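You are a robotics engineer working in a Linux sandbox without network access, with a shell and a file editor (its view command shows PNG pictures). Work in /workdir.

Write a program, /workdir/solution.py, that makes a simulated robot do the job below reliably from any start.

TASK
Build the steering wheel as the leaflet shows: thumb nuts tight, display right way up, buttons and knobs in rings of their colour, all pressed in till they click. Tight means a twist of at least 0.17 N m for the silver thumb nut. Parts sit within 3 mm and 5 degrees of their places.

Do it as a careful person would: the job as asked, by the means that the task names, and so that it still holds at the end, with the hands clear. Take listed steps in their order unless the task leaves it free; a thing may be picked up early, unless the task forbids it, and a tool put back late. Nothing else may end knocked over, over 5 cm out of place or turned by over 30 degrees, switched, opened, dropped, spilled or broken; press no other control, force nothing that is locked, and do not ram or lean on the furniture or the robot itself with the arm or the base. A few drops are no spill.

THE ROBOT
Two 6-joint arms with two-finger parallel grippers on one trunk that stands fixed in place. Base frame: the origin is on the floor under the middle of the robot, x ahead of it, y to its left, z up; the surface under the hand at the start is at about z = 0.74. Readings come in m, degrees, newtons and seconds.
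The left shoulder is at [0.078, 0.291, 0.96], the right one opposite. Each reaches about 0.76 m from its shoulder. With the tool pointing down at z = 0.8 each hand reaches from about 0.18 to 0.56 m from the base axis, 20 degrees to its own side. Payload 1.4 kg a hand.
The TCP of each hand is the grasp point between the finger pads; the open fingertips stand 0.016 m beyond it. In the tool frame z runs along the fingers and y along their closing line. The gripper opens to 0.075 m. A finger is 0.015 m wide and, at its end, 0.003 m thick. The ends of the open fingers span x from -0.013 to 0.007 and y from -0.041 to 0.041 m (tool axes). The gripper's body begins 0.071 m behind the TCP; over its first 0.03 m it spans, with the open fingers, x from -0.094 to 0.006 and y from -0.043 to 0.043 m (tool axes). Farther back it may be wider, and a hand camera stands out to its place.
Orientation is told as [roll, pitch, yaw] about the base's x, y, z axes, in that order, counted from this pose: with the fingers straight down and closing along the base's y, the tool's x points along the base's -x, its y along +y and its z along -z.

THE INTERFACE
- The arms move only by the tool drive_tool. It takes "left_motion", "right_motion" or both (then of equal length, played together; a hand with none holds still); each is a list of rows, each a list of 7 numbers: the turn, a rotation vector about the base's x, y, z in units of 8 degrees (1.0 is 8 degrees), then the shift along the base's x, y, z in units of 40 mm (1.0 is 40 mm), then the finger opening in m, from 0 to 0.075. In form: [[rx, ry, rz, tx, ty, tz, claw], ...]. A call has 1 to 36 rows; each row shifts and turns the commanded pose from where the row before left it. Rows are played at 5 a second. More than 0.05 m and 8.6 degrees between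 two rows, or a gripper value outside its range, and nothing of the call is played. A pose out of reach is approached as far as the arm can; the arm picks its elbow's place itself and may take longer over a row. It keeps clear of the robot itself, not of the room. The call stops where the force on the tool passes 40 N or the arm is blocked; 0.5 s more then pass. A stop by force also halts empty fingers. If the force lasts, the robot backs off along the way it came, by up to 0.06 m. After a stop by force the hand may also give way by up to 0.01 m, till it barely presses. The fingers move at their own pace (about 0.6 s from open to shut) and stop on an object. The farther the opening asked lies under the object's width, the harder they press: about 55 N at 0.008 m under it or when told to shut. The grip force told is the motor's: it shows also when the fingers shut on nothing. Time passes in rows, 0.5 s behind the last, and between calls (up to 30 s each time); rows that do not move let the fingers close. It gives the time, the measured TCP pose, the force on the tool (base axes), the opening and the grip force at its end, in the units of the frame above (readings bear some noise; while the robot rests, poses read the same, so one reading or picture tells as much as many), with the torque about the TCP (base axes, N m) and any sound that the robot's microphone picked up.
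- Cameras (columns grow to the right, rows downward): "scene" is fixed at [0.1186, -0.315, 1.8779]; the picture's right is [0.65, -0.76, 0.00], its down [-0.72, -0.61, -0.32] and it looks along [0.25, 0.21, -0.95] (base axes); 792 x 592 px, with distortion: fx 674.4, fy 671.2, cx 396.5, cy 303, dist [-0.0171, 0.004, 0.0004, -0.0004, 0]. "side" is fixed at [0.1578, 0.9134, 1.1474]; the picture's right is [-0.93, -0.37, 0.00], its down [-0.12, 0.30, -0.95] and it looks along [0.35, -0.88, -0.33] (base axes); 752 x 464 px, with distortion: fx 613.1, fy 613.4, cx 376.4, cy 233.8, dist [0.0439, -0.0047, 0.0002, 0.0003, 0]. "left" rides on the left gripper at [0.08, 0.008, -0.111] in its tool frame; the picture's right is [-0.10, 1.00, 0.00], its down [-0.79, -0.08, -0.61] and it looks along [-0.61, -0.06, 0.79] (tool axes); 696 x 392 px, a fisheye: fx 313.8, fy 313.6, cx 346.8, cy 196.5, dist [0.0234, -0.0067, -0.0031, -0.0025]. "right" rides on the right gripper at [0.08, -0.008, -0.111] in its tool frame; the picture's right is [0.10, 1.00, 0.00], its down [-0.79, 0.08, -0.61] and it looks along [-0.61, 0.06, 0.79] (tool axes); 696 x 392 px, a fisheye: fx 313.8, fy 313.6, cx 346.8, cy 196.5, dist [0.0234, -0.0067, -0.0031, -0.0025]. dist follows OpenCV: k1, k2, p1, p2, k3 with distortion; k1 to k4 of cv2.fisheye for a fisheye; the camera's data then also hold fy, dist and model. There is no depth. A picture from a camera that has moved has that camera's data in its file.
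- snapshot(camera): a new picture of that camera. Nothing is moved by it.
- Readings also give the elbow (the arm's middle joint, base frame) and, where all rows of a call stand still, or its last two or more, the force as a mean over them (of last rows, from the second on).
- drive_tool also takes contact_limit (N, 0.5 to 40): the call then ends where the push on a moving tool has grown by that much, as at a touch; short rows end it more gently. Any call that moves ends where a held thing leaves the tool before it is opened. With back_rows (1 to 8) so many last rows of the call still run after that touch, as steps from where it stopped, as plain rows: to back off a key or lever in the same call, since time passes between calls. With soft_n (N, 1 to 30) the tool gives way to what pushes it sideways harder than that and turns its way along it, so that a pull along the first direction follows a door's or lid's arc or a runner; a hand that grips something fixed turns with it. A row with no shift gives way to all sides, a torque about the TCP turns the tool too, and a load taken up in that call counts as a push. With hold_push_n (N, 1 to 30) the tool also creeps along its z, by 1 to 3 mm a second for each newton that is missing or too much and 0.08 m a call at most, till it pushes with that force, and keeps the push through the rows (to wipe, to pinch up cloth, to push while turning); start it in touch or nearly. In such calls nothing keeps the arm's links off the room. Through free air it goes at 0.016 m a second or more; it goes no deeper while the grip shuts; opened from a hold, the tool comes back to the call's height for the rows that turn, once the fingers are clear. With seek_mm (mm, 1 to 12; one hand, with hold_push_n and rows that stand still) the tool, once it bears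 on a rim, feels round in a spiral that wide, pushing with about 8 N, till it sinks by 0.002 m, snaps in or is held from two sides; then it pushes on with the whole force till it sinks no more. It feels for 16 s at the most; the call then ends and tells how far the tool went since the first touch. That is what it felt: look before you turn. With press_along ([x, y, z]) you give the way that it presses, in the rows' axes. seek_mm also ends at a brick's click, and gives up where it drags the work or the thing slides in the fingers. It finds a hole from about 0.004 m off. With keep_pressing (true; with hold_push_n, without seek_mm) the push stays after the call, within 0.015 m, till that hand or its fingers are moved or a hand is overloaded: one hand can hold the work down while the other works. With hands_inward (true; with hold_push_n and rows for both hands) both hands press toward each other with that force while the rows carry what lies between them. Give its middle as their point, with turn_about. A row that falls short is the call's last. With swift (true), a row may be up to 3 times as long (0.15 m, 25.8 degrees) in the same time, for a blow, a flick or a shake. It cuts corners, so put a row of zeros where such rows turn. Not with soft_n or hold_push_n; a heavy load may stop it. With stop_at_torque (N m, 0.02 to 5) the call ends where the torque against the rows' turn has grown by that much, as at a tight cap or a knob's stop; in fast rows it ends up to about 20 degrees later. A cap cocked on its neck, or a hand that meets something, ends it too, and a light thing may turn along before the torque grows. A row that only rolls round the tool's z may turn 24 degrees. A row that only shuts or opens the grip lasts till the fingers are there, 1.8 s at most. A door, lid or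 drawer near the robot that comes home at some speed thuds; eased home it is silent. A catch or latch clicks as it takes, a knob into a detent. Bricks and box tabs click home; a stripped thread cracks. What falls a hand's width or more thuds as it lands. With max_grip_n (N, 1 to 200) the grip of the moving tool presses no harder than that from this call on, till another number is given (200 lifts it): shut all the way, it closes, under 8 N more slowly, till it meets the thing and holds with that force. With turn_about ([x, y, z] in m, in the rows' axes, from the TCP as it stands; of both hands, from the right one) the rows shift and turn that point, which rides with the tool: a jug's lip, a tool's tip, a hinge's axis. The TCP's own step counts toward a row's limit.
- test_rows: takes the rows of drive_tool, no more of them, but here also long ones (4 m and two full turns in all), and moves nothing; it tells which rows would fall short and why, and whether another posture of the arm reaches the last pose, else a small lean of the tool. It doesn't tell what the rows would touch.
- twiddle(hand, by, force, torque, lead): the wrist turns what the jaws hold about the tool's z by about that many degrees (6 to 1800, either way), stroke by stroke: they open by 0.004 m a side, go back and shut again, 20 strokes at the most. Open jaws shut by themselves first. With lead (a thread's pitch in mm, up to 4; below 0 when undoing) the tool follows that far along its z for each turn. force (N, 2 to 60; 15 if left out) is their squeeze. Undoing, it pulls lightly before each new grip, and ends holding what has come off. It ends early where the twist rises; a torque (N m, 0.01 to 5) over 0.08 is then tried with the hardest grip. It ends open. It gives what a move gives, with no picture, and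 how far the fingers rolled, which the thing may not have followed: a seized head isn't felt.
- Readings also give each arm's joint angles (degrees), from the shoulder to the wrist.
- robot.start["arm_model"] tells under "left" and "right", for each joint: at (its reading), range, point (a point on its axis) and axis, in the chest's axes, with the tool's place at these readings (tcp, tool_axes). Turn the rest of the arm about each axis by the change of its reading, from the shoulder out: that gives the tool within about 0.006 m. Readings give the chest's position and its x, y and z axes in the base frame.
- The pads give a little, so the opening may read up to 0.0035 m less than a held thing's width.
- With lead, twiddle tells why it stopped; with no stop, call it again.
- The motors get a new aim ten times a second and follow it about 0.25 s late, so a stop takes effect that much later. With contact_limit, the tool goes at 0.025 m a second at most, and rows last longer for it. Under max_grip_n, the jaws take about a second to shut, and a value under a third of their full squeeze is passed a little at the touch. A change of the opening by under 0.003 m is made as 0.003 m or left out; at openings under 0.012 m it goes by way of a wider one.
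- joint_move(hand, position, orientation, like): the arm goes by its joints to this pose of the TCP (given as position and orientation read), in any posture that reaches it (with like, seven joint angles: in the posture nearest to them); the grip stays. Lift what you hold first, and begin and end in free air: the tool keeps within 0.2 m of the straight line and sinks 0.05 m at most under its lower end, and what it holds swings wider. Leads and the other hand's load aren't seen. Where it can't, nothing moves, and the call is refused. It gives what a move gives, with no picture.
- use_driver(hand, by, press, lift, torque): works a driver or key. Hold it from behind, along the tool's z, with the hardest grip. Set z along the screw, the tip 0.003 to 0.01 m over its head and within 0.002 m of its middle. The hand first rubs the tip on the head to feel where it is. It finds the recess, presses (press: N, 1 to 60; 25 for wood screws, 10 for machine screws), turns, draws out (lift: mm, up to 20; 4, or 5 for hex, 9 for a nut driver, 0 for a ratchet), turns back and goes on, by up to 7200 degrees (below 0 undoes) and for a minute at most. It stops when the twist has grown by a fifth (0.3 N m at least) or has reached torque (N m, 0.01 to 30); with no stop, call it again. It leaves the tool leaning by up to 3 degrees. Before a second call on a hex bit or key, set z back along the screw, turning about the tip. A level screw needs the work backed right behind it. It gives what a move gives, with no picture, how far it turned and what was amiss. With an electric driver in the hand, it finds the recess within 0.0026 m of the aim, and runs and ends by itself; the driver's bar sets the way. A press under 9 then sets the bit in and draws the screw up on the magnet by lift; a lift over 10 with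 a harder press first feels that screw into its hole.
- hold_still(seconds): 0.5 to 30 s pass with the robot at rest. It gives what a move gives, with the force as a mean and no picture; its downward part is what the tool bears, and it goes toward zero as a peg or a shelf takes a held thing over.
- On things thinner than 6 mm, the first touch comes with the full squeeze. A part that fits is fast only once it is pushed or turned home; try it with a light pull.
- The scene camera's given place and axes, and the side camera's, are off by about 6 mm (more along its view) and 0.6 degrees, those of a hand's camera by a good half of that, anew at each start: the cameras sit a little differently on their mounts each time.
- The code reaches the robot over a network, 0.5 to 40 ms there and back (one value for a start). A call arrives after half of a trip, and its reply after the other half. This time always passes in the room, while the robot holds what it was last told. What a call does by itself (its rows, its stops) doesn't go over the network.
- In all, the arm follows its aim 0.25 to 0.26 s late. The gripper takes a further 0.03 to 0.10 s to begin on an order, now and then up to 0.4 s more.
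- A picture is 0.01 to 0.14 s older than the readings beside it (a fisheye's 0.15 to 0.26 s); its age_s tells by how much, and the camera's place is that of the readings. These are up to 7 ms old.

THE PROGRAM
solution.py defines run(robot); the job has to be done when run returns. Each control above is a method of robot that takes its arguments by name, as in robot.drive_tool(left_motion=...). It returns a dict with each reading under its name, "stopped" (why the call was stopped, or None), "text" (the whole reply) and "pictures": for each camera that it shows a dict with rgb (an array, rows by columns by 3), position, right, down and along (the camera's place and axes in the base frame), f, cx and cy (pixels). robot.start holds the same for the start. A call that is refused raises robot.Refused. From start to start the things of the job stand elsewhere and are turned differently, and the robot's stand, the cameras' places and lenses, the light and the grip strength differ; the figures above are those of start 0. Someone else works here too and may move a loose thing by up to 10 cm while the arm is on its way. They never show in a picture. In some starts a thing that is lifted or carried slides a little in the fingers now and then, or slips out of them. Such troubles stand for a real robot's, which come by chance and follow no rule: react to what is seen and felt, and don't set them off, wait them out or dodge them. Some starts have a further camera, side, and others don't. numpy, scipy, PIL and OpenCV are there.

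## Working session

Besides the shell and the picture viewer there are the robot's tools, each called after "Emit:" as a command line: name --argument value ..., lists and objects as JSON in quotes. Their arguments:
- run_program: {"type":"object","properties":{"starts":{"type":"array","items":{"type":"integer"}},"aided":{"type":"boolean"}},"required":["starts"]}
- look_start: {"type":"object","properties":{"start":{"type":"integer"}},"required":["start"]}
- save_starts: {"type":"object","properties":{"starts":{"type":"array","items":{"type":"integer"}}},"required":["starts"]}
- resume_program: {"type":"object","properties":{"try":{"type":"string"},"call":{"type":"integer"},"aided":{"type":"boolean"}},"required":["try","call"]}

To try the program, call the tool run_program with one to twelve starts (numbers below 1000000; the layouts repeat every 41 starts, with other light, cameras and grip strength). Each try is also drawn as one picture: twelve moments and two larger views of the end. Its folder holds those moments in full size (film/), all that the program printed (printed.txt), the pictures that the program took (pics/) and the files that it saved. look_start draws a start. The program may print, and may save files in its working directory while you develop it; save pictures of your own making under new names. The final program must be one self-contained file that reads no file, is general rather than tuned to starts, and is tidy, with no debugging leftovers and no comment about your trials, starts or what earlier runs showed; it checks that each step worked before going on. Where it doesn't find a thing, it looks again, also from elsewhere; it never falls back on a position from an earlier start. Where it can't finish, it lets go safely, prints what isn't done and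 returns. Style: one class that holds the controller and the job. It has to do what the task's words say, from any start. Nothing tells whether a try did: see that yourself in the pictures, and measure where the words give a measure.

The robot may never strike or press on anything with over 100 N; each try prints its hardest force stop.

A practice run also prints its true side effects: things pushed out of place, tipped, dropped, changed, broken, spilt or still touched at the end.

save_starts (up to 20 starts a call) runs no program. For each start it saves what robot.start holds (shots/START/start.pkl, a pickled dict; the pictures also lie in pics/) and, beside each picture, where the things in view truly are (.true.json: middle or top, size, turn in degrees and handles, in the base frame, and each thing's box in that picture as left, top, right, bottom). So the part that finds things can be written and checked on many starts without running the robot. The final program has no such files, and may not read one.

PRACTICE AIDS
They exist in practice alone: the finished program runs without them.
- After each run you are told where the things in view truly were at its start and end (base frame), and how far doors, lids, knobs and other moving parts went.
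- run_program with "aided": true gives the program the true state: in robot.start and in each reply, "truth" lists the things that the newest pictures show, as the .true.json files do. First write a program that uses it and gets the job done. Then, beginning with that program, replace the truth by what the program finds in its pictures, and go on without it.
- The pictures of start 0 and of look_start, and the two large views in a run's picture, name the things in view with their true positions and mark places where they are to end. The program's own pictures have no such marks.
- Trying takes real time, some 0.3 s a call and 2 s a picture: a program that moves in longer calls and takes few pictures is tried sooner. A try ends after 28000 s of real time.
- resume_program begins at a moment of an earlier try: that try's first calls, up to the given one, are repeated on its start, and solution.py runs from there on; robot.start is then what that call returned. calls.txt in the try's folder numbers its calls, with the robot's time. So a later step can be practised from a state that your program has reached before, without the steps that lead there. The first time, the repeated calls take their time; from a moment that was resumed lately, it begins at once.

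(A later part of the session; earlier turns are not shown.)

```bash
cd /workdir && cat src/p7_core.py
```

```text
# ---------------------------------------------------------------- the controller and the job

PLAY, PLAY_MEMORY, BACKLASH = math.radians(0.35), math.radians(60), math.radians(0.12)
DETOUR = 0.7
TOUR = ((-51, 0.27, -40), (-45, 0.36, 0), (-35, 0.58, 0), (0, 0.55, 0), (30, 0.4, 0), (-8, 0.38, 0), (10, 0.19, 70))  # angle, reach, yaw


def spread_of(*deviations):
    """A pose's covariance from three deviations in mm and three in degrees."""
    return np.diag(np.r_[np.array(deviations[:3]) * MM, np.radians(deviations[3:])] ** 2)


OFFSETS, STAND = np.diag(np.radians([0.5, 0.5, 0.5, 4, 1.7, 2]) ** 2), spread_of(2.5, 2.5, 2.5, 0, 0, 0)
FIT_NOISE = spread_of(0.25, 0.25, 0.25, 0.12, 0.12, 0.12)
SLIDE = spread_of(4, 0.7, 4, 2, 9, 3)


def lever(point, origin):
    """Turns a step about origin into the same step about point."""
    matrix = np.eye(6)
    matrix[:3, 3:] = np.cross(np.eye(3), point - origin).T
    return matrix


def upright(T):
    U, _, V = np.linalg.svd(T[:3, :3])
    return pose(T[:3, 3], U @ V)


def eased(length):
    """The shares of a way of this length after each row; no row goes farther than 1, and the first and last go less."""
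    count = 1
    while True:
        speeds = np.minimum(np.minimum(np.arange(1, count + 1) / 2.0, np.arange(count, 0, -1) / 4.0), 1.0)
        if speeds.sum() >= length:
            return np.cumsum(speeds) / speeds.sum()
        count += 1


def row_length(step):
    return max(np.linalg.norm(step[:3]) / 0.04, math.degrees(np.linalg.norm(step[3:])) / 8, 1e-6)


class Trouble(Exception):
    """A step did not come off."""


class WheelBuilder:
    """Keeps one Kalman filter over the arms' errors, the cameras' mounts and the things' poses, and does the job."""

    def __init__(self, robot):
        self.robot, self.reading = robot, robot.start
        self.fixtures, self.parts = make_fixtures(), make_parts()
        self.things = {item["name"]: item for item in self.fixtures + self.parts}
        self.known, self.seated, self.done, self.efforts, self.blocks = set(), {}, [], [], []
        self.parked, self.calibrated, self.brought, self.clicked, self.overturned = set(), set(), set(), set(), set()
        self.bare = np.zeros(GRID.shape[:2], bool)
        self.failed_holds, self.tried_places = ({name: [] for name in self.things} for _ in range(2))
        self.false_places = []
        self.held, self.clicks, self.random = None, 0, np.random.default_rng(0)
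        self.opening = {hand: min(max(self.reading[hand + "_grip_width"], 0.0), WIDE_OPEN) for hand in HANDS}
        self.value, self.carrier, self.slot, self.spread = {}, {}, {}, np.zeros((0, 0))
        self.told_mount, self.angles, self.aim = {}, {}, {}
        for hand in HANDS:
            told = told_tool(self.reading, hand)
            self.angles[hand], self.aim[hand] = arm_angles(hand, told), told
            self.told_mount[hand] = inverse(told) @ upright(told_camera(self.reading["pictures"][hand]))
            self.believe(hand + " offset", np.radians([0, 0, 0.6, 0, 0, 0]), OFFSETS)
            self.believe(hand + " stand", np.r_[-1.5 * MM * UP, 0, 0, 0], STAND)
            self.believe(hand + " play", np.zeros(6), np.eye(6) * PLAY ** 2)
            self.believe(hand + " camera", self.told_mount[hand], spread_of(3.5, 2.5, 4, 0.3, 0.3, 0.3), hand)
            self.believe(hand + " fingers", np.eye(4), spread_of(0.1, 0.1, 0.1, 0.05, 0.05, 0.05), hand)

    # ------------------------------------------------------------ what is believed

    def believe(self, name, value, spread, carrier=None, anchor=None):
        """Starts afresh on six unknowns: joint errors, or a pose in the room or in the carrier's tool frame.
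        A pose with an anchor is known against that one."""
        if name not in self.slot:
            self.slot[name] = slice(len(self.spread), len(self.spread) + 6)
            self.spread = np.pad(self.spread, (0, 6))
        rows = self.sensitivity(anchor, value[:3, 3]) if anchor else np.zeros((6, len(self.spread)))
        slot, shared = self.slot[name], rows @ self.spread
        self.spread[slot, :], self.spread[:, slot] = shared, shared.T
        self.spread[slot, slot] = shared @ rows.T + spread
        self.value[name], self.carrier[name] = value, carrier

    def loosen(self, name, spread):
        self.spread[self.slot[name], self.slot[name]] += spread

    def joint_error(self, hand):
        return self.value[hand + " offset"] + self.value[hand + " play"]

    def stand(self, hand):
        """How far an arm is shifted: its joints' offsets turn the tool, but leave it in place amid its reach."""
        read, true = arm_pose(hand, MIDDLE_ANGLES + np.outer((0, 1), self.value[hand + " offset"]))[0][:, :3, 3]
        return self.value[hand + " stand"][:3] + read - true

    def true_arm(self, hand, angles):
        return arm_pose(hand, angles + self.joint_error(hand), self.stand(hand))

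    def read_angles(self, hand, poses):
        """What the joints read when the tool truly is at these poses."""
        return arm_angles(hand, poses, self.stand(hand)) - self.joint_error(hand)

    def tool(self, hand):
        return self.true_arm(hand, self.angles[hand])[0]

    def base(self):
        """The thing that the seats are measured from."""
        return "wheel plate" if "wheel plate" in self.seated else "jig"

    def seat_of(self, part):
        return self.value[self.base()] @ inverse(self.things[self.base()].get("seat", np.eye(4))) @ part["seat"]

    def where(self, name):
        if name in self.seated:
            return self.seat_of(self.things[name])
        carrier = self.carrier[name]
        return self.value[name] if carrier is None else self.tool(carrier) @ self.value[name]

    def resting(self, part):
        """Where a part is, also a nut that only looks the right way up; a round part that lies is taken to have its x downward."""
        T = self.where(part["name"]) @ (NUT_OVERTURNED if part["name"] in self.overturned else np.eye(4))
        return T @ spin("z", heading(-T[2, :2]) * lies(part, T))

    def centre(self, item):
        return carry(self.where(item["name"]), middle_of(item))

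    def sensitivity(self, name, point):
        """How all the unknowns move a point that rides on this pose."""
        rows, carrier = np.zeros((6, len(self.spread))), self.carrier[name]
        frame = np.eye(3)
        if carrier is not None:
            tool, axes = self.true_arm(carrier, self.angles[carrier])
            middle, middle_axes = self.true_arm(carrier, MIDDLE_ANGLES)
            rows[:, self.slot[carrier + " offset"]] = rows[:, self.slot[carrier + " play"]] = joint_effects(axes, point)
            rows[:3, self.slot[carrier + " offset"]] -= joint_effects(middle_axes, middle[:3, 3])[:3]
            rows[:3, self.slot[carrier + " stand"]] = np.eye(3, 6)
            frame = tool[:3, :3]
        rows[:, self.slot[name]] = lever(point, self.where(name)[:3, 3]) @ np.kron(np.eye(2), frame)
        return rows

    def take_reading(self, reply):
        self.reading = reply
        self.clicks += sum(str(reply.get("heard")).count(sound) for sound in ("snap", "click"))
        for hand in HANDS:
            self.follow(hand, told_tool(reply, hand))

    def follow(self, hand, told):
        """The arm is now read at this pose; the farther it went, the less is known of the play in its joints."""
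        angles = arm_angles(hand, told)
        moved = np.maximum(abs(angles - self.angles[hand]) - math.radians(0.1), 0.0)
        kept, slot = math.exp(-np.linalg.norm(moved) / PLAY_MEMORY), self.slot[hand + " play"]
        self.value[hand + " play"] = self.value[hand + " play"] * kept
        self.spread[slot, :] *= kept
        self.spread[:, slot] *= kept
        self.loosen(hand + " play", np.diag((1 - kept ** 2) * PLAY ** 2 + np.minimum(moved, BACKLASH) ** 2))
        self.angles[hand] = angles

    # ------------------------------------------------------------ measuring in pictures

    def settle(self, seconds):
        self.take_reading(self.robot.hold_still(seconds=seconds))

    def snap(self, camera):
        if camera in HANDS and self.angles[camera][2] < math.radians(-35):
            self.settle(0.7)
        picture = self.robot.snapshot(camera=camera)["pictures"][camera]
        if camera in HANDS:
            self.follow(camera, upright(told_camera(picture)) @ inverse(self.told_mount[camera]))
        elif camera + " camera" not in self.value:
            self.believe(camera + " camera", upright(told_camera(picture)), spread_of(7, 7, 10, 0.6, 0.6, 0.6))
        return {**make_view(picture, self.where(camera + " camera"), self.own_solids(camera)), "name": camera}

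    def own_solids(self, camera):
        """The parts of the robot that may stand in a camera's way."""
        solids = list(SHELF)
        for hand in HANDS:
            tool, axes = self.true_arm(hand, self.angles[hand])
            solids += moved_shape(tool, gripper_solids(self.reading[hand + "_grip_width"]))
            if hand != camera:
                solids += link_solids(axes) + moved_shape(tool, [prism(rectangle(-94, 103, -45, 45), -190, -90)])
        return solids

    def things_screens(self, but=None):
        return [planes for name in sorted(self.known - {but}) for planes in screens_of(self.things[name]["shape"], self.where(name))]

    def screens(self, view, but=None):
        """The planes of the solids that may hide a thing from a view's camera."""
        own = [] if but == view["name"] + " fingers" else self.own_solids(view["name"])
        return [body["planes"] for body in own] + self.things_screens(but)

    def relation(self, view, name):
        """How the unknowns move a thing against a view's camera, and the covariance of that."""
        point = self.where(name)[:3, 3]
        rows = self.sensitivity(name, point) - self.sensitivity(view["name"] + " camera", point)
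        return rows, rows @ self.spread @ rows.T + spread_of(0.05, 0.05, 0.05, 0.02, 0.02, 0.02)

    def measure(self, view, name, shape=None, tries=0):
        """Fits a thing's edges to a view within what is known of it, beginning there and at so many random poses around."""
        T, view["camera"] = self.where(name), self.where(view["name"] + " camera")
        (rows, doubt), screens = self.relation(view, name), self.screens(view, name)
        distance = np.linalg.norm(T[:3, 3] - view["camera"][:3, 3])
        reach = int(np.clip(2.5 * math.sqrt(np.trace(doubt[:3, :3])) * view["picture"]["f"] / distance, 5, 26))
        starts = [nudge(T, step) for step in [np.zeros(6), *self.random.multivariate_normal(np.zeros(6), doubt, tries)]]
        fits = [fit_shape(view, shape or self.things[name]["shape"], T, doubt, screens, reach, start) for start in starts]
        most = max(fit["count"] for fit in fits)
        for fit in fits:
            step, whole = step_between(T, fit["pose"]), min(fit["count"] / (0.85 * most), 1.0) if fit["count"] >= 20 else 0.0
            fit.update(rows=rows, doubt=doubt, step=step, merit=fit["share"] * whole - 0.004 * step @ np.linalg.solve(doubt, step))
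        return max(fits, key=lambda fit: fit["merit"])

    def accept(self, fit):
        """Lets a fit correct all that is believed."""
        rows, doubt, information = fit["rows"], fit["doubt"], fit["information"]
        tempered = np.linalg.solve(np.eye(6) + information @ FIT_NOISE, information)
        surprise = np.linalg.solve(np.eye(6) + information @ FIT_NOISE, (inverse(doubt) + information) @ fit["step"])
        damping, gain = inverse(np.eye(6) + tempered @ doubt), self.spread @ rows.T
        change = gain @ damping @ surprise
        self.spread = self.spread - gain @ damping @ tempered @ gain.T
        self.spread = (self.spread + self.spread.T) / 2
        for name, slot in self.slot.items():
            value = self.value[name]
            self.value[name] = value + change[slot] if value.ndim == 1 else nudge(value, change[slot])

    def observe(self, view, name, slack=np.zeros((6, 6)), least=0.45, shape=None):
        """Measures a thing and, if enough of its edges are found, believes the result. It may have moved by the slack."""
        fit = self.measure(view, name, shape)
        if fit["merit"] < 0.85 and fit["count"]:
            self.loosen(name, slack)
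            wider = self.measure(view, name, shape, 12)
            small = name in self.things and is_round(self.things[name]) and self.carrier[name]
            if wider["merit"] > max(fit["merit"] + (0.2 if small else 0.08), least):
                fit = wider
            else:
                self.loosen(name, -slack)
        if fit["merit"] > least:
            self.accept(fit)
        return fit["merit"] > least

    def see(self, hand, name):
        """Measures a thing with a hand's camera; if it does not show, once more when the arm has come to rest."""
        if self.observe(self.snap(hand), name):
            return True
        self.settle(1.0)
        self.loosen(hand + " play", np.eye(6) * PLAY ** 2)
        return self.observe(self.snap(hand), name, least=0.6)

    # ------------------------------------------------------------ finding things

    def tops(self):
        names = [name for name in self.things if name in self.known and (name in self.seated or "seat" not in self.things[name])]
        return [(self.where(name), self.things[name]["top"]) for name in names if "top" in self.things[name]]

    def sockets(self, item):
        """Where a part may stand in holes: on a board, or at its seat once it has been brought there."""
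        return [self.where(board["name"]) @ T for board in self.fixtures if board["name"] in self.known
                for kind, T in board.get("sockets", ()) if kind == item.get("kind")] + (
            [self.seat_of(item) @ shift(z=item["proud"] / 2)] if item["name"] in self.brought else [])

    def candidates(self, view, item, near=None):
        """The poses that a thing may have in a view, each with a score for its colours and its edges."""
        view["camera"] = self.where(view["name"] + " camera")
        screens, found = self.screens(view, item["name"]), []
        blind = screens_of(self.things["leaflet"]["shape"], self.where("leaflet")) if "leaflet" in self.known else ()
        for option in sightings(view, item, self.tops() if "seat" in item else (), self.sockets(item), near, blind):
            rivals = sum(other["rest"] == option["rest"] for other in found)
            if (len(found) < 10 or rivals < 3) and not is_hidden(option, screens):
                reach = 10 if near else 6
                fit = fit_shape(view, item["shape"], option["pose"], spread_of(3, 3, 0.1, 0.1, 0.1, 4), screens, reach)
                edges = (0.5 + 0.5 * min(fit["share"], 1.0)) ** (1 + is_long(item))
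                found.append({**option, **fit, "score": option["paint"] * edges})
        return found

    def credit(self, sighting):
        """A sighting's score, less if it is partly covered, and less where things were seen before that were not there."""
        view, item = sighting["view"], sighting["item"]
        shown = seen_at(view, view["open"], carry(sighting["pose"], item["halo"])).mean() if "core" in item else 1.0
        misses = sum(np.linalg.norm(centre_of(sighting) - place) < 0.035 for place in self.false_places)
        return sighting["score"] * (0.4 + 0.6 * shown) * 0.7 ** misses

    def spot(self, view, items, earlier):
        """Looks for these things in a view, the large ones first, and believes the best of these sightings and the earlier ones."""
        self.known -= {item["name"] for item in items}
        chosen = {}
        for _, group in itertools.groupby(items, lambda item: (item.get("kind") is None, item.get("kind") == "plate")):
            options, taken = [], []
            for item in group:
                kept = [{**earlier[item["name"]], "pose": self.where(item["name"])}] if item["name"] in earlier else []
                if not kept or kept[0]["credit"] < item["clear"]:
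                    options += [{**option, "credit": self.credit(option)} for option in self.candidates(view, item) if option["score"] > 0.4]
                options += kept
            for option in sorted(options, key=lambda option: -option["credit"]):
                name, apart = option["item"]["name"], all(np.linalg.norm(centre_of(option) - place) > 0.028 for place in taken)
                if name not in chosen and apart and not is_hidden(option, self.things_screens()):
                    if option["view"] is view:
                        self.note(view, option)
                    self.known.add(name)
                    chosen[name] = option
                    taken.append(centre_of(option))
        return chosen

    def forget(self, part, place):
        """The part is not at this place, where it was seen."""
        self.known.discard(part["name"])
        self.false_places.append(place)

    def note(self, view, sighting):
        name, tilt = sighting["item"]["name"], 9 if lies(sighting["item"], sighting["pose"]) else 0.2
        if sighting["item"].get("kind") == "nut" and name in self.value and sighting["pose"][:3, 2] @ self.where(name)[:3, 2] < -0.7:
            self.overturned ^= {name}
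        self.believe(name, sighting["pose"], spread_of(25, 25, 0.4, tilt, tilt, 9))
        self.known.add(name)
        rows, doubt = self.relation(view, name)
        firm = sighting["information"] + inverse(spread_of(3, 3, 3, 30, 30, 30))
        self.accept({"rows": rows, "doubt": doubt, "information": firm, "step": np.zeros(6)})

    def look_at(self, hand, target, yaw=0.0, pitch=10.0, distance=0.2):
        """A view of a point from the hand's camera, taken as nearly from this way and distance as the arm can."""
        yaws, pitches, distances = combinations(range(-120, 121, 15), range(-20, 61, 10), distance * np.array([1, 1.2, 1.5, 2]))
        leans = tool_pose((0, 0, 0), heading(target - shoulder_of(hand)) + yaws, pitches)
        cameras = leans @ self.value[hand + " camera"]
        poses = pose(target - unit(cameras[:, :3, 2] - 0.25 * cameras[:, :3, 1]) * distances[:, None] - cameras[:, :3, 3]) @ leans
        ease = self.ease(hand, shift(z=-0.02) @ poses, WIDE_OPEN, self.obstacles())
        eyes, solids = (poses @ self.value[hand + " camera"])[:, :3, 3], self.things_screens()
        covered = sum(hidden(target, eyes, planes, margin) for planes in solids for margin in (0.0, 0.02))
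        covered += 3 * is_behind_shelf(eyes, target)
        cost = 3.0 * covered + ((yaws - yaw) / 40) ** 2 + ((pitches - pitch) / 35) ** 2 + ((distances - distance) / 0.08) ** 2
        cost += 100 * np.maximum(0.5 - ease, 0)
        self.opening[hand] = WIDE_OPEN
        if ease[cost.argmin()] > 0:
            self.travel(hand, poses[cost.argmin()])
        return self.snap(hand)

    def take_turn(self, hand):
        """Makes room for this hand and, the first time, learns its errors from several views of the work."""
        self.park(other(hand))
        if hand not in self.calibrated and "jig" in self.known:
            for yaw, pitch, distance in ((0, 0, 0.3), (45, 20, 0.24), (80, -10, 0.28), (0, 35, 0.22), (-45, 20, 0.24), (-80, -10, 0.26)):
                view = self.look_at(hand, carry(self.where("jig"), (0, -0.025, 0.03)), yaw, pitch, distance)
                self.observe(view, hand + " fingers", least=0.3, shape=finger_edges(self.reading[hand + "_grip_width"]))
                if self.observe(view, self.base()):
                    self.calibrated.add(hand)

    def distrust(self, hand):
        """Has this hand learn its errors anew."""
        self.calibrated.discard(hand)
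        self.loosen(hand + " offset", 0.2 * OFFSETS)
        self.loosen(hand + " stand", STAND)

    def views_of_the_bench(self):
        """Views that show the whole bench between them: from above with the arms aside, then from the hands."""
        for hand in HANDS:
            self.park(hand)
        yield self.snap("scene")
        for hand, (angle, reach, yaw) in itertools.product(HANDS, TOUR):
            self.take_turn(hand)
            target = shoulder_of(hand) * (1, 1, 0) + carry(spin("z", angle * side_of(hand)), (reach, 0, TABLE))
            yield self.look_at(hand, target, yaw * side_of(hand), 0, 0.33)
            if angle == 0:
                yield self.snap("scene")

    def search(self, items):
        """Looks all over the bench until each of these things has shown clearly."""
        self.known -= {item["name"] for item in items}
        best = {}
        for view in self.views_of_the_bench():
            best = self.spot(view, items, best)
            if view["name"] == "scene":
                bench = (seen_at(view, colours_of(view)["bench"], GRID) > 0.5).astype(np.uint8)
                self.bare |= cv2.morphologyEx(bench, cv2.MORPH_CLOSE, np.ones((25, 25))) > 0
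            if all(item["name"] in best and best[item["name"]]["credit"] >= item["clear"] for item in items):
                return

    def inspect(self, hand, part):
        """Looks closely at a part until two views agree on it, and at what is around it."""
        name, target = part["name"], self.centre(part)
        distance = 0.19 + np.linalg.norm(corners_of(part["shape"]), axis=1).max()
        polls = [[{"pose": self.where(name), "score": 0.15}]]
        self.known.discard(name)

        def votes(option):
            return [max((other["score"] for other in poll if alike(part, other["pose"], option["pose"])), default=0.0) for poll in polls]

        for yaw in (40, -40, 0, 80):
            view = self.look_at(hand, target, yaw, 10, distance)
            for item in self.fixtures[1:3] + [self.things[self.base()]]:
                if item["name"] in self.known and np.linalg.norm(self.centre(item) - target) < 0.2:
                    self.observe(view, item["name"], least=0.6)
            polls.append([option for option in self.candidates(view, part, (target, 0.13)) if option["share"] >= 0.45 * (part["kind"] in CLICKING)])
            best = max(polls[-1], key=lambda option: sum(votes(option)) + option["score"] / 10, default={"score": 0.0})
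            if best["score"] > 0.4:
                if not (name in self.known and alike(part, best["pose"], self.where(name)) and self.observe(view, name)):
                    self.note(view, best)
                target = self.centre(part)
                if sum(vote > 0.4 for vote in votes(best)) > 1:
                    break
        if name not in self.known:
            self.forget(part, target)
            raise Trouble(f"the {name} is not where it was")
        for item in self.parts:
            if item["name"] in self.known - {name, *self.seated} and np.linalg.norm(self.centre(item) - target) < 0.07:
                self.observe(view, item["name"], least=0.6)
```

```bash
cd /workdir && cat src/p6_find.py && cat src/p5_parts.py
```

```text
# ---------------------------------------------------------------- finding things by their colours
# A tint is the logarithm of brightness, of red over green and of green over blue, less those of the bench.

TINT_AXES = np.array([[1 / 3, 1, 0], [1 / 3, -1, 1], [1 / 3, 0, -1]], np.float32)
TINTS = {"bench": ((-0.1, 0, 0), (0.35, 0.04, 0.06)), "wood": ((-0.2, 0.17, 0.22), (0.3, 0.07, 0.1)),
         "white": ((0.12, -0.075, -0.17), (0.3, 0.05, 0.07)), "grey": ((-0.6, -0.14, -0.28), (0.3, 0.08, 0.12)),
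         "black": ((-1.1, -0.07, -0.19), (0.3, 0.08, 0.12)), "screen": ((0, -0.2, -0.06), (0.35, 0.06, 0.09)),
         "red": ((-0.75, 0.95, -0.08), (0.35, 0.25, 0.15)), "yellow": ((-0.5, 0.14, 0.88), (0.35, 0.1, 0.25)),
         "green": ((-0.68, -0.69, 0.33), (0.35, 0.25, 0.2)),
         "orange": ((-0.53, 0.51, 0.44), (0.35, 0.14, 0.18)), "blue": ((-0.57, -0.45, -0.73), (0.35, 0.16, 0.2)),
         "purple": ((-0.59, 0.38, -0.95), (0.35, 0.18, 0.28))}
IN_SOCKET, SOCKET_ODDS = -1, 1.25
GRID_STEP = 3 * MM
GRID = np.stack(np.meshgrid(np.arange(-0.05, 0.95, GRID_STEP), np.arange(-0.9, 0.7, GRID_STEP), [TABLE]), -1)[:, :, 0]


def seen_at(view, image, points):
    """What an image of the view holds at these points of the room."""
    return sample(image, to_pixels(view["picture"], carry(inverse(view["camera"]), points)))


def tints_of(view):
    tints = np.log(view["image"] + 0.03) @ TINT_AXES
    points = GRID[40:-60:4, 70:-60:4]
    samples = seen_at(view, tints, points).reshape(-1, 3)
    areas = seen_at(view, view["open"], points).ravel() / np.linalg.norm(points.reshape(-1, 3) - view["camera"][:3, 3], axis=1) ** 3
    bench = np.array([-0.55, 0.13, 0.3])
    for width in (2.0, 1.5, 1.0, 0.7, 0.5, 0.5):
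        weights = areas * np.exp(-0.5 * (((samples - bench) / (width * np.array([0.3, 0.04, 0.06]))) ** 2).sum(1)) + 1e-30
        bench = weights @ samples / weights.sum()
    return tints - bench.astype(np.float32)


def colours_of(view):
    """For each colour, an image of how surely each pixel shows it."""
    if "colours" not in view:
        tints = tints_of(view)
        likeness = {name: np.exp(-0.5 * (((tints - mean) / width) ** 2).sum(2)) for name, (mean, width) in TINTS.items()}
        total = sum(likeness.values()) + 0.01
        maps = {name: (view["open"] * image / total).astype(np.float32) for name, image in likeness.items()}
        maps["dark"] = np.clip(-2.5 * tints[..., 0] - 0.6, 0, 1) * (maps["grey"] + maps["black"] + maps["bench"] + maps["white"])
        maps["paper"] = maps["white"] + maps["grey"] / 2
        maps["rubber"] = maps["grey"] + maps["black"]
        golden = np.clip((cv2.GaussianBlur(tints[..., 1], (0, 0), 1.0) - 0.09) / 0.06, 0, 1) / 2
        maps["gold"], maps["yellow"] = maps["yellow"] * (0.5 + golden), maps["yellow"] * (1 - golden)
        view["colours"] = maps
    return view["colours"]


def paint_score(view, item, poses, floors, grounds):
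    """How well a view shows a thing's colours at these poses, on floors of these heights and colours."""
    def project(points, frames=poses):
        points = carry(frames, points)
        return to_pixels(view["picture"], carry(inverse(view["camera"]), points)), points[..., 2] > floors[:, None]

    colours, matching, seen, whole = colours_of(view), 0.0, 1e-6, 1e-6
    for points, colour, weight in item["paint"]:
        pixels, showing = project(points)
        weights = showing * weight / len(points)
        matching += (sample(colours[colour], pixels) * weights).sum(1)
        seen, whole = seen + (sample(view["open"], pixels) * weights).sum(1), whole + weights.sum(1)
    pixels, _ = project(item["halo"], facing(item, poses, view["camera"][:3, 3]))
    around, ground = sample(view["open"], pixels).sum(1) + 1e-6, sample(colours["bench"], pixels).sum(1)
    for colour in set(grounds) - {"bench"}:
        ground += sample(colours[colour], pixels).sum(1) * (grounds == colour)
    spill = sample(colours[item["paint"][0][1]], pixels).sum(1) / around
    in_sight = np.minimum(np.minimum(seen / whole, around / pixels.shape[1]) / 0.55, 1.0)
    return (matching / seen - spill) * np.minimum(0.5 + ground / around, 1.0) * in_sight ** 0.7


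def bench_top(view):
    """The cells of the grid that lie well within the bench's outline in a view of all of it."""
    bench = cv2.morphologyEx((seen_at(view, colours_of(view)["bench"], GRID) > 0.5).astype(np.uint8), cv2.MORPH_OPEN, np.ones((5, 5)))
    top = cv2.fillConvexPoly(np.zeros_like(bench), cv2.convexHull(np.argwhere(bench)[:, ::-1].astype(np.int32)), 1) if bench.any() else bench
    return cv2.erode(top, np.ones((9, 9)))


def blobs(view, item, size, near, screens):
    """The places a little over the bench behind which a patch of the thing's colour and size shows."""
    points, cells = GRID + 0.012 * UP, size / GRID_STEP
    flat = seen_at(view, colours_of(view)[item["paint"][0][1]], points)
    flat = cv2.morphologyEx(flat, cv2.MORPH_TOPHAT, np.ones((int(1.8 * cells) | 1,) * 2))
    strength = cv2.GaussianBlur(flat, (0, 0), 0.35 * cells) - cv2.GaussianBlur(flat, (0, 0), 0.9 * cells)
    peaks = (strength >= cv2.dilate(strength, np.ones((int(cells) | 1,) * 2))) & (strength > 0.04)
    if near is not None:
        peaks &= np.linalg.norm(points[..., :2] - near[0][:2], axis=2) < near[1] + size
    if view["name"] == "scene":
        strength *= np.maximum(bench_top(view), 0.0 if "seat" in item else 0.4)
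    places = points[peaks & (strength > 0)][np.argsort(-strength[peaks & (strength > 0)])]
    for planes in screens:
        places = places[~hidden(view["camera"][:3, 3], places, planes, 0.0)]
    return places[:12]


def top_under(point, tops):
    """The height and the colour of what lies under a point."""
    found = [(T[2, 3] + height * MM, colour) for T, (outline, height, colour) in tops
             if cv2.pointPolygonTest(outline.astype(np.float32), tuple(carry(inverse(T), point)[:2] / MM), False) >= 0]
    return max(found, default=(TABLE, "bench"))


def centre_of(sighting):
    return carry(sighting["pose"], middle_of(sighting["item"]))


def is_hidden(sighting, screens):
    """Whether what was sighted would be behind one of these solids, or stand in one."""
    eye, centre = sighting["view"]["camera"][:3, 3], centre_of(sighting)
    points = np.array([np.r_[centre, 1], np.r_[centre[:2], sighting["floor"] + 4 * MM, 1]])
    return any(hidden(eye, centre[None], planes, 0.0)[0] or (planes @ points.T).max(0).min() < 1.5 * MM for planes in screens)


def first_guesses(view, item, places, tops):
    """A thing in all its rests and turns on the lines of sight to these places: pose, floor, its colour, and rest."""
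    eye, guesses = view["camera"][:3, 3], []
    for place, (rest, resting) in itertools.product(places, enumerate(item["rests"])):
        centre = carry(resting, middle_of(item))
        yaws = (0,) if is_round(item) and abs(resting[2, 2]) > 0.99 else ANY_TURN
        for floor in {TABLE, *(T[2, 3] + top[1] * MM for T, top in tops)}:
            point = eye + (place - eye) * (floor + centre[2] - eye[2]) / (place[2] - eye[2])
            height, ground = top_under(point, tops)
            if height == floor and ground not in item.get("unseen_on", ()):
                guesses += [(shift(*point[:2], floor) @ spin("z", yaw) @ shift(*-centre[:2]) @ resting,
                             floor, item.get("ground", ground), rest) for yaw in yaws]
    return guesses


def sightings(view, item, tops=(), sockets=(), near=None, screens=()):
    """The likeliest poses of a thing in a view, best first: it rests on the bench or on a top, or stands in a socket."""
    middle, size = middle_of(item), np.linalg.norm(item["halo"] - item["halo"].mean(0), axis=1).mean()
    guesses = first_guesses(view, item, blobs(view, item, size, near, screens), tops)
    guesses += [(T, T[2, 3], top_under(T[:3, 3], tops)[1], IN_SOCKET) for T in sockets]
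    if not guesses:
        return []
    poses, floors, grounds, rests = (np.array(column) for column in zip(*guesses))
    axes = np.concatenate([np.zeros((1, 3)), np.eye(3), -np.eye(3)])
    rounds = [(np.array(list(itertools.product(np.linspace(-0.7, 0.7, 5 if size > 0.06 else 0), np.linspace(-0.7, 0.7, 5), [0]))
                        + [(0, 0, 0)]), 0.1)]
    rounds += [(axes * stride, min(0.04 / stride, 0.7)) for stride in np.geomspace(0.25, 0.02, 16)]
    for (moves, alike), keep in zip(rounds, np.geomspace(240, 30, len(rounds)).astype(int)):
        tried = np.repeat(poses[:, None], len(moves), axis=1)
        pivots, free = poses[:, :3, :3] @ middle, (rests != IN_SOCKET) | (moves.max() < 0.06)
        across = unit((poses[:, :3, 1] - poses[:, :3, 2] / 100) * (1, 1, 0))
        for index, (x, y, yaw) in enumerate(moves):
            twist = turn(UP * yaw)
            tried[free, index, :3, :3] = twist @ poses[free, :3, :3]
            tried[free, index, :3, 3] += (pivots - pivots @ twist.T + size * (x * np.cross(across, UP) + y * across))[free]
        scores = paint_score(view, item, tried.reshape(-1, 4, 4), floors.repeat(len(moves)), grounds.repeat(len(moves)))
        scores = scores.reshape(len(poses), -1) * np.array(item["odds"] + [SOCKET_ODDS])[rests, None]
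        order = np.argsort(-scores.max(1))[:2 * keep]
        poses, scores = tried[order, scores.argmax(1)[order]], scores.max(1)[order]
        floors, grounds, rests = floors[order], grounds[order], rests[order]
        centres = poses[:, :3, :3] @ middle + poses[:, :3, 3]
        same = (np.linalg.norm(centres[:, None] - centres, axis=2) < size / 3) & (rests[:, None] == rests)
        same &= np.einsum("aij,bij->ab", poses[:, :3, :3], poses[:, :3, :3]) > 1 + 2 * math.cos(alike)
        order = np.flatnonzero(~np.tril(same, -1).any(1))[:keep]
        poses, scores, floors, grounds, rests = poses[order], scores[order], floors[order], grounds[order], rests[order]
    return [{"item": item, "view": view, "pose": T, "paint": score, "rest": rest, "floor": floor}
            for T, score, rest, floor in zip(poses, scores, rests, floors) if score > 0.25]


# ---------------------------------------------------------------- the things of the job
# The jig's frame has its origin on the table under the hub, x to the right and y away from the robot.
# A part's frame has its origin on the face that comes to rest, with z up.

TABLE = 0.74
STUDS = ((27, 10), (-27, 10), (0, -26))
STUD_TIP = 82
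DARK = np.array([-0.7, -0.7, -0.7])
SILVER = ((0.8, 0.8, 1.2), (-7, 0, 7))
WOOD = (5, 0, -5)
RINGS = {"white": (-62, 36), "blue": (62, 36), "yellow": (-65, 72), "orange": (65, 72), "red": (-98, 62),
         "green": (98, 62), "purple": (-54, -36), "gold": (54, -36)}
KNOBS = ("purple", "gold")
BUTTONS = tuple(colour for colour in RINGS if colour not in KNOBS)
CLICKING = ("button", "knob", "display", "grip")
RING_CONTRAST = {"red": (2, 0, 0), "yellow": (0.9, 0.9, 0), "white": (0.5, 0.5, 0.5), "green": (0, 2, 0),
                 "orange": (1.4, 0, 0), "blue": (0, 0, 2), "purple": (1, 0, 1.5), "gold": (0.9, 0.9, 0)}
CAP_CONTRAST = {"red": (2, -2, 0), "yellow": (0.7, 0.7, -1.4), "white": SILVER, "green": (-2, 2, 0),
                "orange": (1.3, 0, -1.3), "blue": (-1, 0, 1), "purple": (0, -1.5, 1.5), "gold": (0.7, 0.7, -1.4)}
ANY_TURN = tuple(range(0, 360, 15))
NUT_OVERTURNED = shift(z=12.5 * MM) @ spin("y", 180)


def holes(centres, radius, z, contrast=(-1, -1, -1)):
    return [mark(circle(x, y, radius), z, contrast, 0.005) for x, y in centres]


def box_outline(half_x, half_y, radius):
    return rounded(rectangle(radius - half_x, half_x - radius, radius - half_y, half_y - radius), radius)


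def turned_body(profile, contrast):
    """A convex body of revolution from pairs of radius and height."""
    return solid(np.concatenate([at_height(circle(0, 0, radius), z) for radius, z in profile]), contrast, 0.005)


def lying(height, axis="y", tilt=0.0, odds=1.0):
    """A way to rest on a level top, and how readily it is believed."""
    return shift(z=height * MM) @ spin(axis, tilt), odds


def holds(places, lows, pitches=np.arange(-28, 57, 4)):
    """Tool poses for these pinches at all pitches, with the fingers' lowest point at each of the heights; the first is the best."""
    index, low, pitch = combinations(range(len(places)), lows, pitches)
    x, y, yaw, width, slant = np.array([(*middle, *more) for middle, *more in places])[index.astype(int)].T
    leans = tool_pose((0, 0, 0), yaw, pitch) @ pose(-PAD)
    return {"poses": shift(x * MM, y * MM, low * MM - lowest(leans, FINGER_TIPS)) @ leans, "widths": width * MM,
            "fault": slant / 50 + np.hypot(x, y) / 400 + (pitch - 8) ** 2 / 4000 + (low != lows[0]), "lying": np.zeros(len(x), bool)}


def some(ways, chosen):
    return {key: column[chosen] for key, column in ways.items()}


def overhang(ways):
    """How far the fingertips of these holds reach under the part's lower face."""
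    return np.maximum(abs(ways["poses"][:, 2, 1]) * ways["widths"] / 2 - lowest(ways["poses"], FINGER_TIPS), 0.0)


def one_way(T, width):
    return {"poses": T[None], "widths": np.array([width])}


def corner_holds(outline, low):
    """Pinches from each corner of a rounded triangle to the side that lies opposite, square to it or at a slant."""
    points, places = along_loop(at_height(outline, 0), 0.5)[0][:, :2], []
    for (corner, facing), slant in itertools.product(zip(STUDS, (-53.1, 53.1, 0)), range(-24, 25, 8)):
        frame = spin("z", facing + slant)[:2, :2]
        across, along = ((points - corner) @ frame).T
        near, far = along[abs(across) < 7].min(), along[abs(across) < 7].max()
        if far - near < 66:
            places += [(corner + frame[:, 1] * (near + far) / 2, facing + slant + flip, far - near, slant ** 2 / 8) for flip in (0, 180)]
    return holds(places, [low])


def round_holds(radius, height, low):
    """Ways to hold a round part that stands, and one that lies with its x downward; the steepest of these can seat it."""
    yaw, pitch = np.array([(0, pitch) for pitch in range(54, 111, 4)] + [(180, -pitch) for pitch in range(46, 103, 4)]).T
    leans, steep = tool_pose((0, 0, 0), yaw, pitch), (0 < pitch) & (pitch < 78)
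    tips, z = carry(leans, FINGER_TIPS), height / 2 * MM - carry(leans, [PAD])[:, 0, 2]
    z = np.where(steep, np.maximum(z, 1.2 * MM - tips[..., 2].min(1)), z)
    on_its_side = {"poses": shift((radius - 1.8) * MM - tips[..., 0].max(1), 0, z) @ leans, "widths": np.full(len(z), 2 * radius * MM),
                   "fault": 0.3 + steep * (pitch - 58) ** 2 / 400, "lying": np.ones(len(z), bool)}
    return joined(holds([((0, 0), yaw, 2 * radius, 0) for yaw in ANY_TURN], [low]), on_its_side)


def long_holds(width):
    return holds([((x, 0), yaw, width, abs(x)) for x in (0, -12, 12) for yaw in (0, 180)], [2.5])


def leaning_holds(width, height, overlap=4.5):
    """Pinches from the foot of a block's near side to its far upper edge, for a hand that leans to reach far."""
    roll, yaw, pitch, skew, short = combinations(range(4, 23, 2), (0, 180), (24, 30, 36, 40, 44, 48, 50, 53), (0, 4, 8), (0, 13, 25))
< truncated lines 257-277 >
...)
    return np.linspace(*(section + (sign * (corners[:, 0].max() - 3 * MM), 0, 0) for sign in (1, -1)), 45).reshape(-1, 3)


def rough_holds(item, T, floor):
    """Pinches on a part at T from any side and at a slant, as deep as the floor lets them go."""
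    long, skin = is_long(item), skin_of(item)
    yaw, pitch, roll, outward = combinations(range(0, 360, 6 if long else 12), (-32, -16, 0, 16, 30, 38, 44, 49), range(-40, 41, 4), range(1 + long))
    poses = inverse(T) @ tool_pose(carry(T, item["core"]), yaw, pitch, roll) @ pose(-PAD)
    along, _, up = np.degrees(np.arcsin(np.minimum(abs(poses[:, :3, 1]), 1.0))).T
    poses[:, 0, 3] -= outward * np.sign(poses[:, 0, 2]) * np.maximum(skin[:, 0].max() - (10 + 0.5 * along) * MM, 0.0)
    slant = (along / 45) ** 2 + (up / item["slant"]) ** 2 if long else np.minimum(up, 90 - up) / 90
    fault = slant + (pitch - 8) ** 2 / 4000 + roll ** 2 / 1500 + 0.2 * outward
    fit = np.maximum(*(joint_room(arm_angles(hand, T @ poses @ shift(z=-0.035))) for hand in HANDS)) > -4
    if long:
        fit &= (along < (31 if floor > TABLE else 54)) & (up < item["slant"])
    elif T[2, 2] < -0.75:
        fit &= (pitch < -30) | (pitch > 40)
    best = np.flatnonzero(fit)[np.argsort(fault[fit])[:3000]]
    poses, fault, leans = poses[best], fault[best], T @ poses[best]
    x, y, z = np.moveaxis(carry(inverse(poses), skin).astype(np.float32), -1, 0)
    lifts = unit(leans[:, 2, :3] * (1, 0, 1))
    across = (unit(poses[:, :3, 1] * (not long, 1, 1)) @ skin.T).astype(np.float32)

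    def reaches(values, rise):
        """The extremes of these values among the points that the fingers cover when they have risen by so much."""
        u, w = x - (rise * lifts[:, 0])[:, None], 15.5 * MM - z + (rise * lifts[:, 2])[:, None]
        covered = (w > np.maximum(0.2 * (4.5 * MM - u), 0)) & (u < 7 * MM) & (u > -4 * MM - 0.87 * w)
        return np.array([np.where(covered, sign * values, -1.0).max(1) for sign in (1, -1)])

    rise = 0.0
    for _ in range(2):
        sides = reaches(y, rise - 1 * MM)
        widths, middles = sides.sum(0), (sides[0] - sides[1]) / 2
        tips = lowest(leans @ shift(y=middles), FINGER_TIPS) - abs(leans[:, 2, 1]) * opening_for(leans, widths) / 2
        rise = np.maximum(floor - 0.5 * MM - tips, 0.0) / np.linalg.norm(leans[:, 2, :3:2], axis=1)
    missed = [(np.array([across.max(1), -across.min(1)]) - reaches(across, rise + margin * MM)).max(0) / MM for margin in (2.0, 5.0)]
    ways = {"poses": poses @ pose(rise[:, None] * lifts) @ shift(y=middles), "widths": widths, "fault": fault + 0.15 * np.minimum(missed[1], 4)}
    return some(ways, (widths < WIDE_OPEN - 0.007) & (missed[0] < 1.5))


def thing(name, shape, paint, around, rests, turns=(0,), **more):
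    """A thing's edges, its colours, points just off it, its ways to rest and the turns that leave it the same."""
    return {"name": name, "shape": shape, "paint": paint, "halo": around, "turns": turns,
            "rests": [T for T, _ in rests], "odds": [odds for _, odds in rests], "proud": 0.0, "lay": [0], "clear": 0.68, "shows": 0.5, **more}


def jig():
    base, hub, label = rectangle(-139.8, 139.8, -85.1, 39.5), circle(0, 0, 37, 48), rectangle(-30.3, 30.3, -82.9, -69.4)
    shape = [wall(base, 0, 7, ((-2.2, 0, 1.2), (-3, 0, 3))), mark(label, 7, (1.6, 0.4, -0.6)), wall(hub, 34, 40, SILVER, 0.012),
             prism(base, 0, 6.8), prism(circle(0, 0, 36.5), 34, 39.8), prism(circle(0, 0, 27), 7, 34)]
    shape += [prism(circle(x, -52.4, 6), 7, 58, ((1.5, 1, 0), (-5, 0, 6))) for x in (-105.4, 105.4)]
    shape += [prism(circle(x, y, 3, 8), 40, STUD_TIP) for x, y in STUDS]
    shape += [prism(circle(x, y, 6.5, 8), 7, 10) for x in (-128, 128) for y in (-74, 28)]
    paint = [patch(base, 7, "grey", 1, 4, [circle(0, 0, 50), label]), patch(hub, 40, "white", 0.6)]
    spikes = np.array([(x, y, STUD_TIP) for x, y in STUDS] + [(x, -52.4, 58) for x in (-105.4, 105.4)]) * MM
    return thing("jig", shape, paint, halo(base, 3, (6, 12, 20)), [lying(0)], top=(base, 7, "grey"), spikes=spikes, clear=0.58)


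def board(name, half_x, half_y, height, radius, centres, sockets, covered=()):
    """A wooden board with holes that parts stand in."""
    outline = rectangle(-half_x, half_x, -half_y, half_y)
    shape = [prism(outline, 0, height, WOOD, 0.02)] + holes(centres, radius, height)
    return thing(name, shape, [patch(outline, height, "wood", 1, 3, covered)], halo(outline, height / 2, (7, 13, 22)),
                 [lying(0)], top=(outline, height, "wood"),
                 sockets=[(kind, shift(x * MM, y * MM, height * MM) @ spin("z", yaw)) for kind, x, y, yaw in sockets])


def rack():
    centres = [(x, 0) for x in range(-120, 121, 48)]
    return board("rack", 140, 20, 18, 6.3, centres, [("button", x, y, 0) for x, y in centres])


def tray():
    centres = [(-95, 20), (-95, -20), (-37, 20), (-37, -20), (35, 32), (85, 32), (30, -32), (90, -32)]
    sockets = [("grip", -95, 0, 90), ("grip", -37, 0, 90), ("display", 60, 32, 0), ("knob", 30, -32, 0), ("knob", 90, -32, 0)]
    return board("tray", 120, 60, 12, 3.8, centres, sockets, [rectangle(15, 105, 5, 60)])


def leaflet():
    sheet, rest = rectangle(-210, 210, 0, 297), lying(3, "x", 60)
    panels = [rectangle(112, 190, 18, 68), rectangle(20, 85, 28, 68), rectangle(-185, -125, 212, 232), rectangle(125, 178, 216, 238)]
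    bench, _, _ = patch(rectangle(-210, 210, -30, 0), 1, "bench")
    paint = [patch(panel, 0, "dark") for panel in panels] + [patch(sheet, 0, "paper", 2, 4, panels)]
    return thing("leaflet", [prism(sheet, -4, 0, SILVER, 0.02)], paint + [(carry(inverse(rest[0]), bench), "bench", 2)],
                 halo(panels[0], 0, 12), [rest], ground="paper", clear=0.44)


def paddle_bar():
    outline = mirrored([(8.8, -37.7), (14.3, -35.3), (34.1, -18.6), (39.2, -15.1), (46.6, -12.8), (76, -10), (78.3, -32.8),
                        (80.9, -34.9), (95.3, -30.4), (97.8, -22.8), (97.9, 24.8), (95.4, 32.7), (81.7, 37), (78.4, 36.3),
                        (76.5, 16.5), (37.4, 22)])
    pieces = (rectangle(-98, -77, -34, 36), rectangle(77, 98, -34, 36), rectangle(-77, 77, -11, 19),
              np.array([(-38, -11), (-10, -37), (10, -37), (38, -11)]))
    shape = [wall(outline, 0, 4, (-0.9, 0, 0.9), 0.012)] + holes(STUDS, 3.45, 4, (1.2, 0, -1.2))
    lobes = [((x, y), yaw, 20, 0) for x in (-87.5, 87.5) for y in (-23, 27) for yaw in (90, -90)]
    return thing("paddle bar", shape + [prism(piece, 0.5, 3.9) for piece in pieces], [patch(outline, 4, "blue")],
                 halo(outline, 2, (4, 8)), [lying(22), lying(0, odds=0.8)], kind="plate", depth=(STUD_TIP - 40) * MM, seat=shift(z=40 * MM),
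                 holds=holds(lobes, [-5, 0.7]), lay=[], blocks=rectangle(-60, 60, -40, 40))


def wheel_plate():
    outline = mirrored([(39.4, -61.8), (74.8, -62), (88.6, -63.2), (100.5, -65.7), (110.5, -67.4), (119.8, -63.4), (128, -56.7),
                        (130.3, -44.9), (130.9, -9.3), (130.2, 28.2), (128.1, 52.1), (121.5, 66.7), (112.2, 80.4),
                        (97.2, 85.7), (78.8, 89.1), (39.4, 89.7)])
    shape, paint = [wall(outline, 0, 4, DARK), prism(outline * 0.98, 0.5, 3.9)], [patch(outline, 4, "black", 1, 4)]
    for colour, (x, y) in RINGS.items():
        outer, inner = (14.5, 10.9) if colour in KNOBS else (11.25, 7.4)
        contrast = np.array(RING_CONTRAST[colour])
        shape += [mark(circle(x, y, outer, 32), 4, contrast), mark(circle(x, y, inner, 32), 4, -contrast)]
        paint.append((at_height(circle(x, y, (outer + inner) / 2, 10), 4) * MM, colour, 0.06))
    rims = [((x, -8), yaw, 29.5, 0) for x in (-115, 115) for yaw in (90, -90)]
    return thing("wheel plate", shape, paint, halo(outline, 2, (5, 10, 18)), [lying(22), lying(0, odds=0.8)], top=(outline, 4, "black"),
                 kind="plate", depth=(STUD_TIP - 58) * MM, seat=shift(z=58 * MM), holds=holds(rims, [-5, 0.7]), lay=[],
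                 blocks=rectangle(-60, 60, -40, 40), clear=0.57)


def triangle(name, colour, height, seat, low):
    outline = rounded(STUDS, 9.25, 24)
    if colour == "white":
        shape = [mark(outline, height, SILVER, 0.008), prism(outline, 0, height)]
    else:
        shape = [prism(outline, 0, height, (1.2, -1.2, 0), 0.008)]
    on_edge = [(shift(z=gap * MM) @ spin("x", 90) @ spin("z", yaw), 0.65) for gap, yaw in ((19.3, 180), (24.9, 53.1), (24.9, -53.1))]
    return thing(name, shape + holes(STUDS, 3.35, height), [patch(outline, height, colour, 1, 2, [circle(*stud, 3) for stud in STUDS])],
                 halo(outline, height * 0.7, 6), [lying(0), *on_edge], top=(outline, height, colour), kind="plate",
                 depth=(STUD_TIP - seat) * MM, seat=shift(z=seat * MM), holds=corner_holds(outline, low))


def thumb_nut(number):
    outline = circle(0, 0, 11.22, 24)
    shape = [mark(outline, 12.5, SILVER, 0.005), prism(outline, 0, 12.5)] + holes([(0, 0)], 3.04, 12.5)
    paint = [patch(outline, 12.5, "white", 1, 1.5, [circle(0, 0, 3.5)]), patch(circle(0, 0, 1.6), 12.2, "dark", 0.4, 0)]
    return thing(f"thumb nut {number + 1}", shape, paint, halo(outline, 8, 7), [lying(0), lying(11, "y", 90, 0.75)], ANY_TURN,
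                 kind="nut", depth=12 * MM, proud=6 * MM, seat=shift(*np.r_[STUDS[number], 70] * MM), holds=round_holds(11, 12.5, 2.5),
                 core=6.3 * MM * UP, lay=[0, 1], shows=0.8)


def button(colour):
    shape = [turned_body([(8.88, 0), (8.88, 9.1), (6, 12.55)], CAP_CONTRAST[colour]),
             turned_body([(4.6, -11.9), (5.48, -10.9), (5.48, 0)], (-1, -1, 0))]
    return thing(colour + " button", shape, [(ball(6, 6.5), colour, 1), (ball(3.3, -7.5), "dark", 0.5)], ball(17, 6.5),
                 [lying(9, "y", 90), lying(8.6, "y", 73), lying(12.1, odds=0.85), lying(13.1, "y", 180, 0.8)], ANY_TURN,
                 kind="button", depth=12 * MM, proud=1 * MM, seat=shift(*np.r_[RINGS[colour], 62] * MM), holds=round_holds(9, 9.3, 2),
                 core=4.7 * MM * UP)


def knob(colour):
    shape = [turned_body([(11.1, 0), (11.1, 11.3), (8.6, 14)], CAP_CONTRAST[colour]), prism(circle(0, 0, 4, 8), -8, 0)]
    paint = [patch(circle(0, 0, 11), 7, colour)]
    return thing(colour + " knob", shape, paint, ball(20, 7), [lying(8), lying(11.1, "y", 90, 0.75), lying(8.4, "y", 49, 0.75), lying(14, "y", 180, 0.75)], ANY_TURN,
                 kind="knob", depth=8 * MM, proud=1 * MM, seat=shift(*np.r_[RINGS[colour], 62] * MM), holds=round_holds(11, 11.3, 2.5),
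                 core=5.7 * MM * UP, lay=[0, 1])


def display():
    outline, screen = box_outline(41, 21.5, 3), rectangle(-35.3, 35.3, -16.3, 10.9)
    shape = [prism(outline, 0, 15.5, (-0.7, -0.7, 0), 0.025), mark(screen, 15.5, (0, 1, 0), 0.006)]
    paint = [patch(screen, 15.5, "screen"), patch(outline, 15.5, "dark", 1, 1.2, [screen])]
    return thing("display", shape + [prism(circle(x, 0, 3, 8), -8, 0) for x in (-25, 25)], paint, halo(outline, 10, 5),
                 [lying(8), lying(7.3, "x", 23, 0.85), lying(7.3, "x", -23, 0.85)],
                 kind="display", depth=8 * MM, proud=1.5 * MM, seat=shift(0, 62 * MM, 62 * MM),
                 holds=joined(long_holds(44), leaning_holds(44, 16)), core=8 * MM * UP, slant=23)


def grip(side):
    corner = 5.7 * unit(np.array([(1, 0, 0), (0, 1, 0), (0, 0, 1), (1, 1, 1), *itertools.permutations((0.87, 0.5, 0))]))
    body = np.concatenate([(corner + (40.7, 8.3, 3.5)) * signs for signs in itertools.product((1, -1), repeat=3)]) + 9.2 * UP
    shape = [solid(body, ((-3.2, 0, 2.5), (1.2, 1.2, 1.2)), 0.008)] + [prism(circle(x, 0, 2.8, 8), -8, 0, DARK, 0.003) for x in (-20, 20)]
    outline = box_outline(46, 14, 3)
    paint = [patch(outline, 9.2, "rubber", 1, 3), (np.array([(x, 0, z) for x in (-20, 20) for z in (-3.5, -6)]) * MM, "rubber", 0.2)]
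    return thing(side + " grip", shape, paint, halo(outline, 9.2, 7),
                 [lying(8), lying(7.6, "x", 42, 0.95), lying(14, "x", 90, 0.95), lying(18.4, "x", 180, 0.7)], (0, 180),
                 kind="grip", depth=8 * MM, proud=1.5 * MM, seat=shift(-116 * MM * side_of(side), -10 * MM, 62 * MM) @ spin("z", 90),
                 holds=long_holds(28), core=9.2 * MM * UP, slant=70, lay=[0, 2], unseen_on=("grey", "black"), shows=0.8)


def make_fixtures():
    return [jig(), rack(), tray(), leaflet()]


def make_parts():
    """The parts in the leaflet's order, each with its seat on the jig and the ways to hold it."""
    plates = [paddle_bar(), triangle("spacer", "white", 14, 44, 3), wheel_plate(), triangle("clamp plate", "red", 8, 62, 1.2)]
    return (plates + [thumb_nut(number) for number in range(3)] + [button(colour) for colour in BUTTONS]
            + [knob(colour) for colour in KNOBS] + [display()] + [grip(side) for side in HANDS])


def corners_of(shape):
    return np.concatenate([feature["points"] for feature in shape])


def middle_of(item):
    return item["paint"][0][0].mean(0)


def is_round(item):
    return item["turns"] is ANY_TURN


def is_long(item):
    return "core" in item and not is_round(item)


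def facing(item, poses, eye):
    """These poses of a thing; a long part is rolled about its core to face the eye."""
    if not is_long(item):
        return poses
    _, y, z = (np.einsum("ij,ijk->ik", eye - poses[:, :3, 3], poses[:, :3, :3]) - item["core"]).T
    return poses @ pose(item["core"]) @ spin("x", np.degrees(np.arctan2(-y, z))) @ pose(-item["core"])


def lies(item, T):
    """Whether a round part is on its side."""
    return is_round(item) & (abs(T[..., 2, 2]) < 0.75)


def alike(item, A, B):
    """Whether two poses of a thing are much the same."""
    agreement = (A[:3, :3] * (B @ spin("z", item["turns"]))[:, :3, :3]).sum(2)
    return (np.linalg.norm(carry(A, middle_of(item)) - carry(B, middle_of(item))) < 0.018
            and ((agreement[:, 0] > 0.8) & (agreement[:, 2] > 0.975)).any())


def squared(item, T, width):
    """A part's pose T in the tool's frame once the fingers have shut to this width; None if that fits none of its holds."""
    ways = item["holds"]
    misfit = abs(ways["widths"] - 1 * MM - width)
    if misfit.min() > 2 * MM:
        return None
    if is_round(item):
        T = T @ spin("z", heading(T[1, :2]) - 90)
        T = T @ spin("z", 180 * (T[2, 0] < 0))
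    lines = ways["poses"][:, :3, 1] @ T[:3, :3].T
    apart = np.linalg.norm(carry(T @ ways["poses"], [PAD])[:, 0] - PAD, axis=1)
    best = np.argmin(np.arccos(np.clip(lines[:, 1], -1, 1)) + 10 * apart + 0.25 * (misfit / MM) ** 2)
    axis = np.cross(lines[best], (0, 1, 0))
    T = pose(PAD, turn(unit(axis) * math.atan2(np.linalg.norm(axis), lines[best, 1]))) @ pose(-PAD) @ T
    return shift(y=-(T @ ways["poses"][best])[1, 3]) @ T


def boxes_of(shape, T):
    """Boxes around the solids of a shape."""
    yaw, faces = heading(T[:3, 1]), [T[:3, 2]] * int(0.1 < T[2, 2] < 0.9999)
    return [box_around(carry(T, feature["points"]), yaw, faces) for feature in shape if feature["kind"] == "solid"]
```

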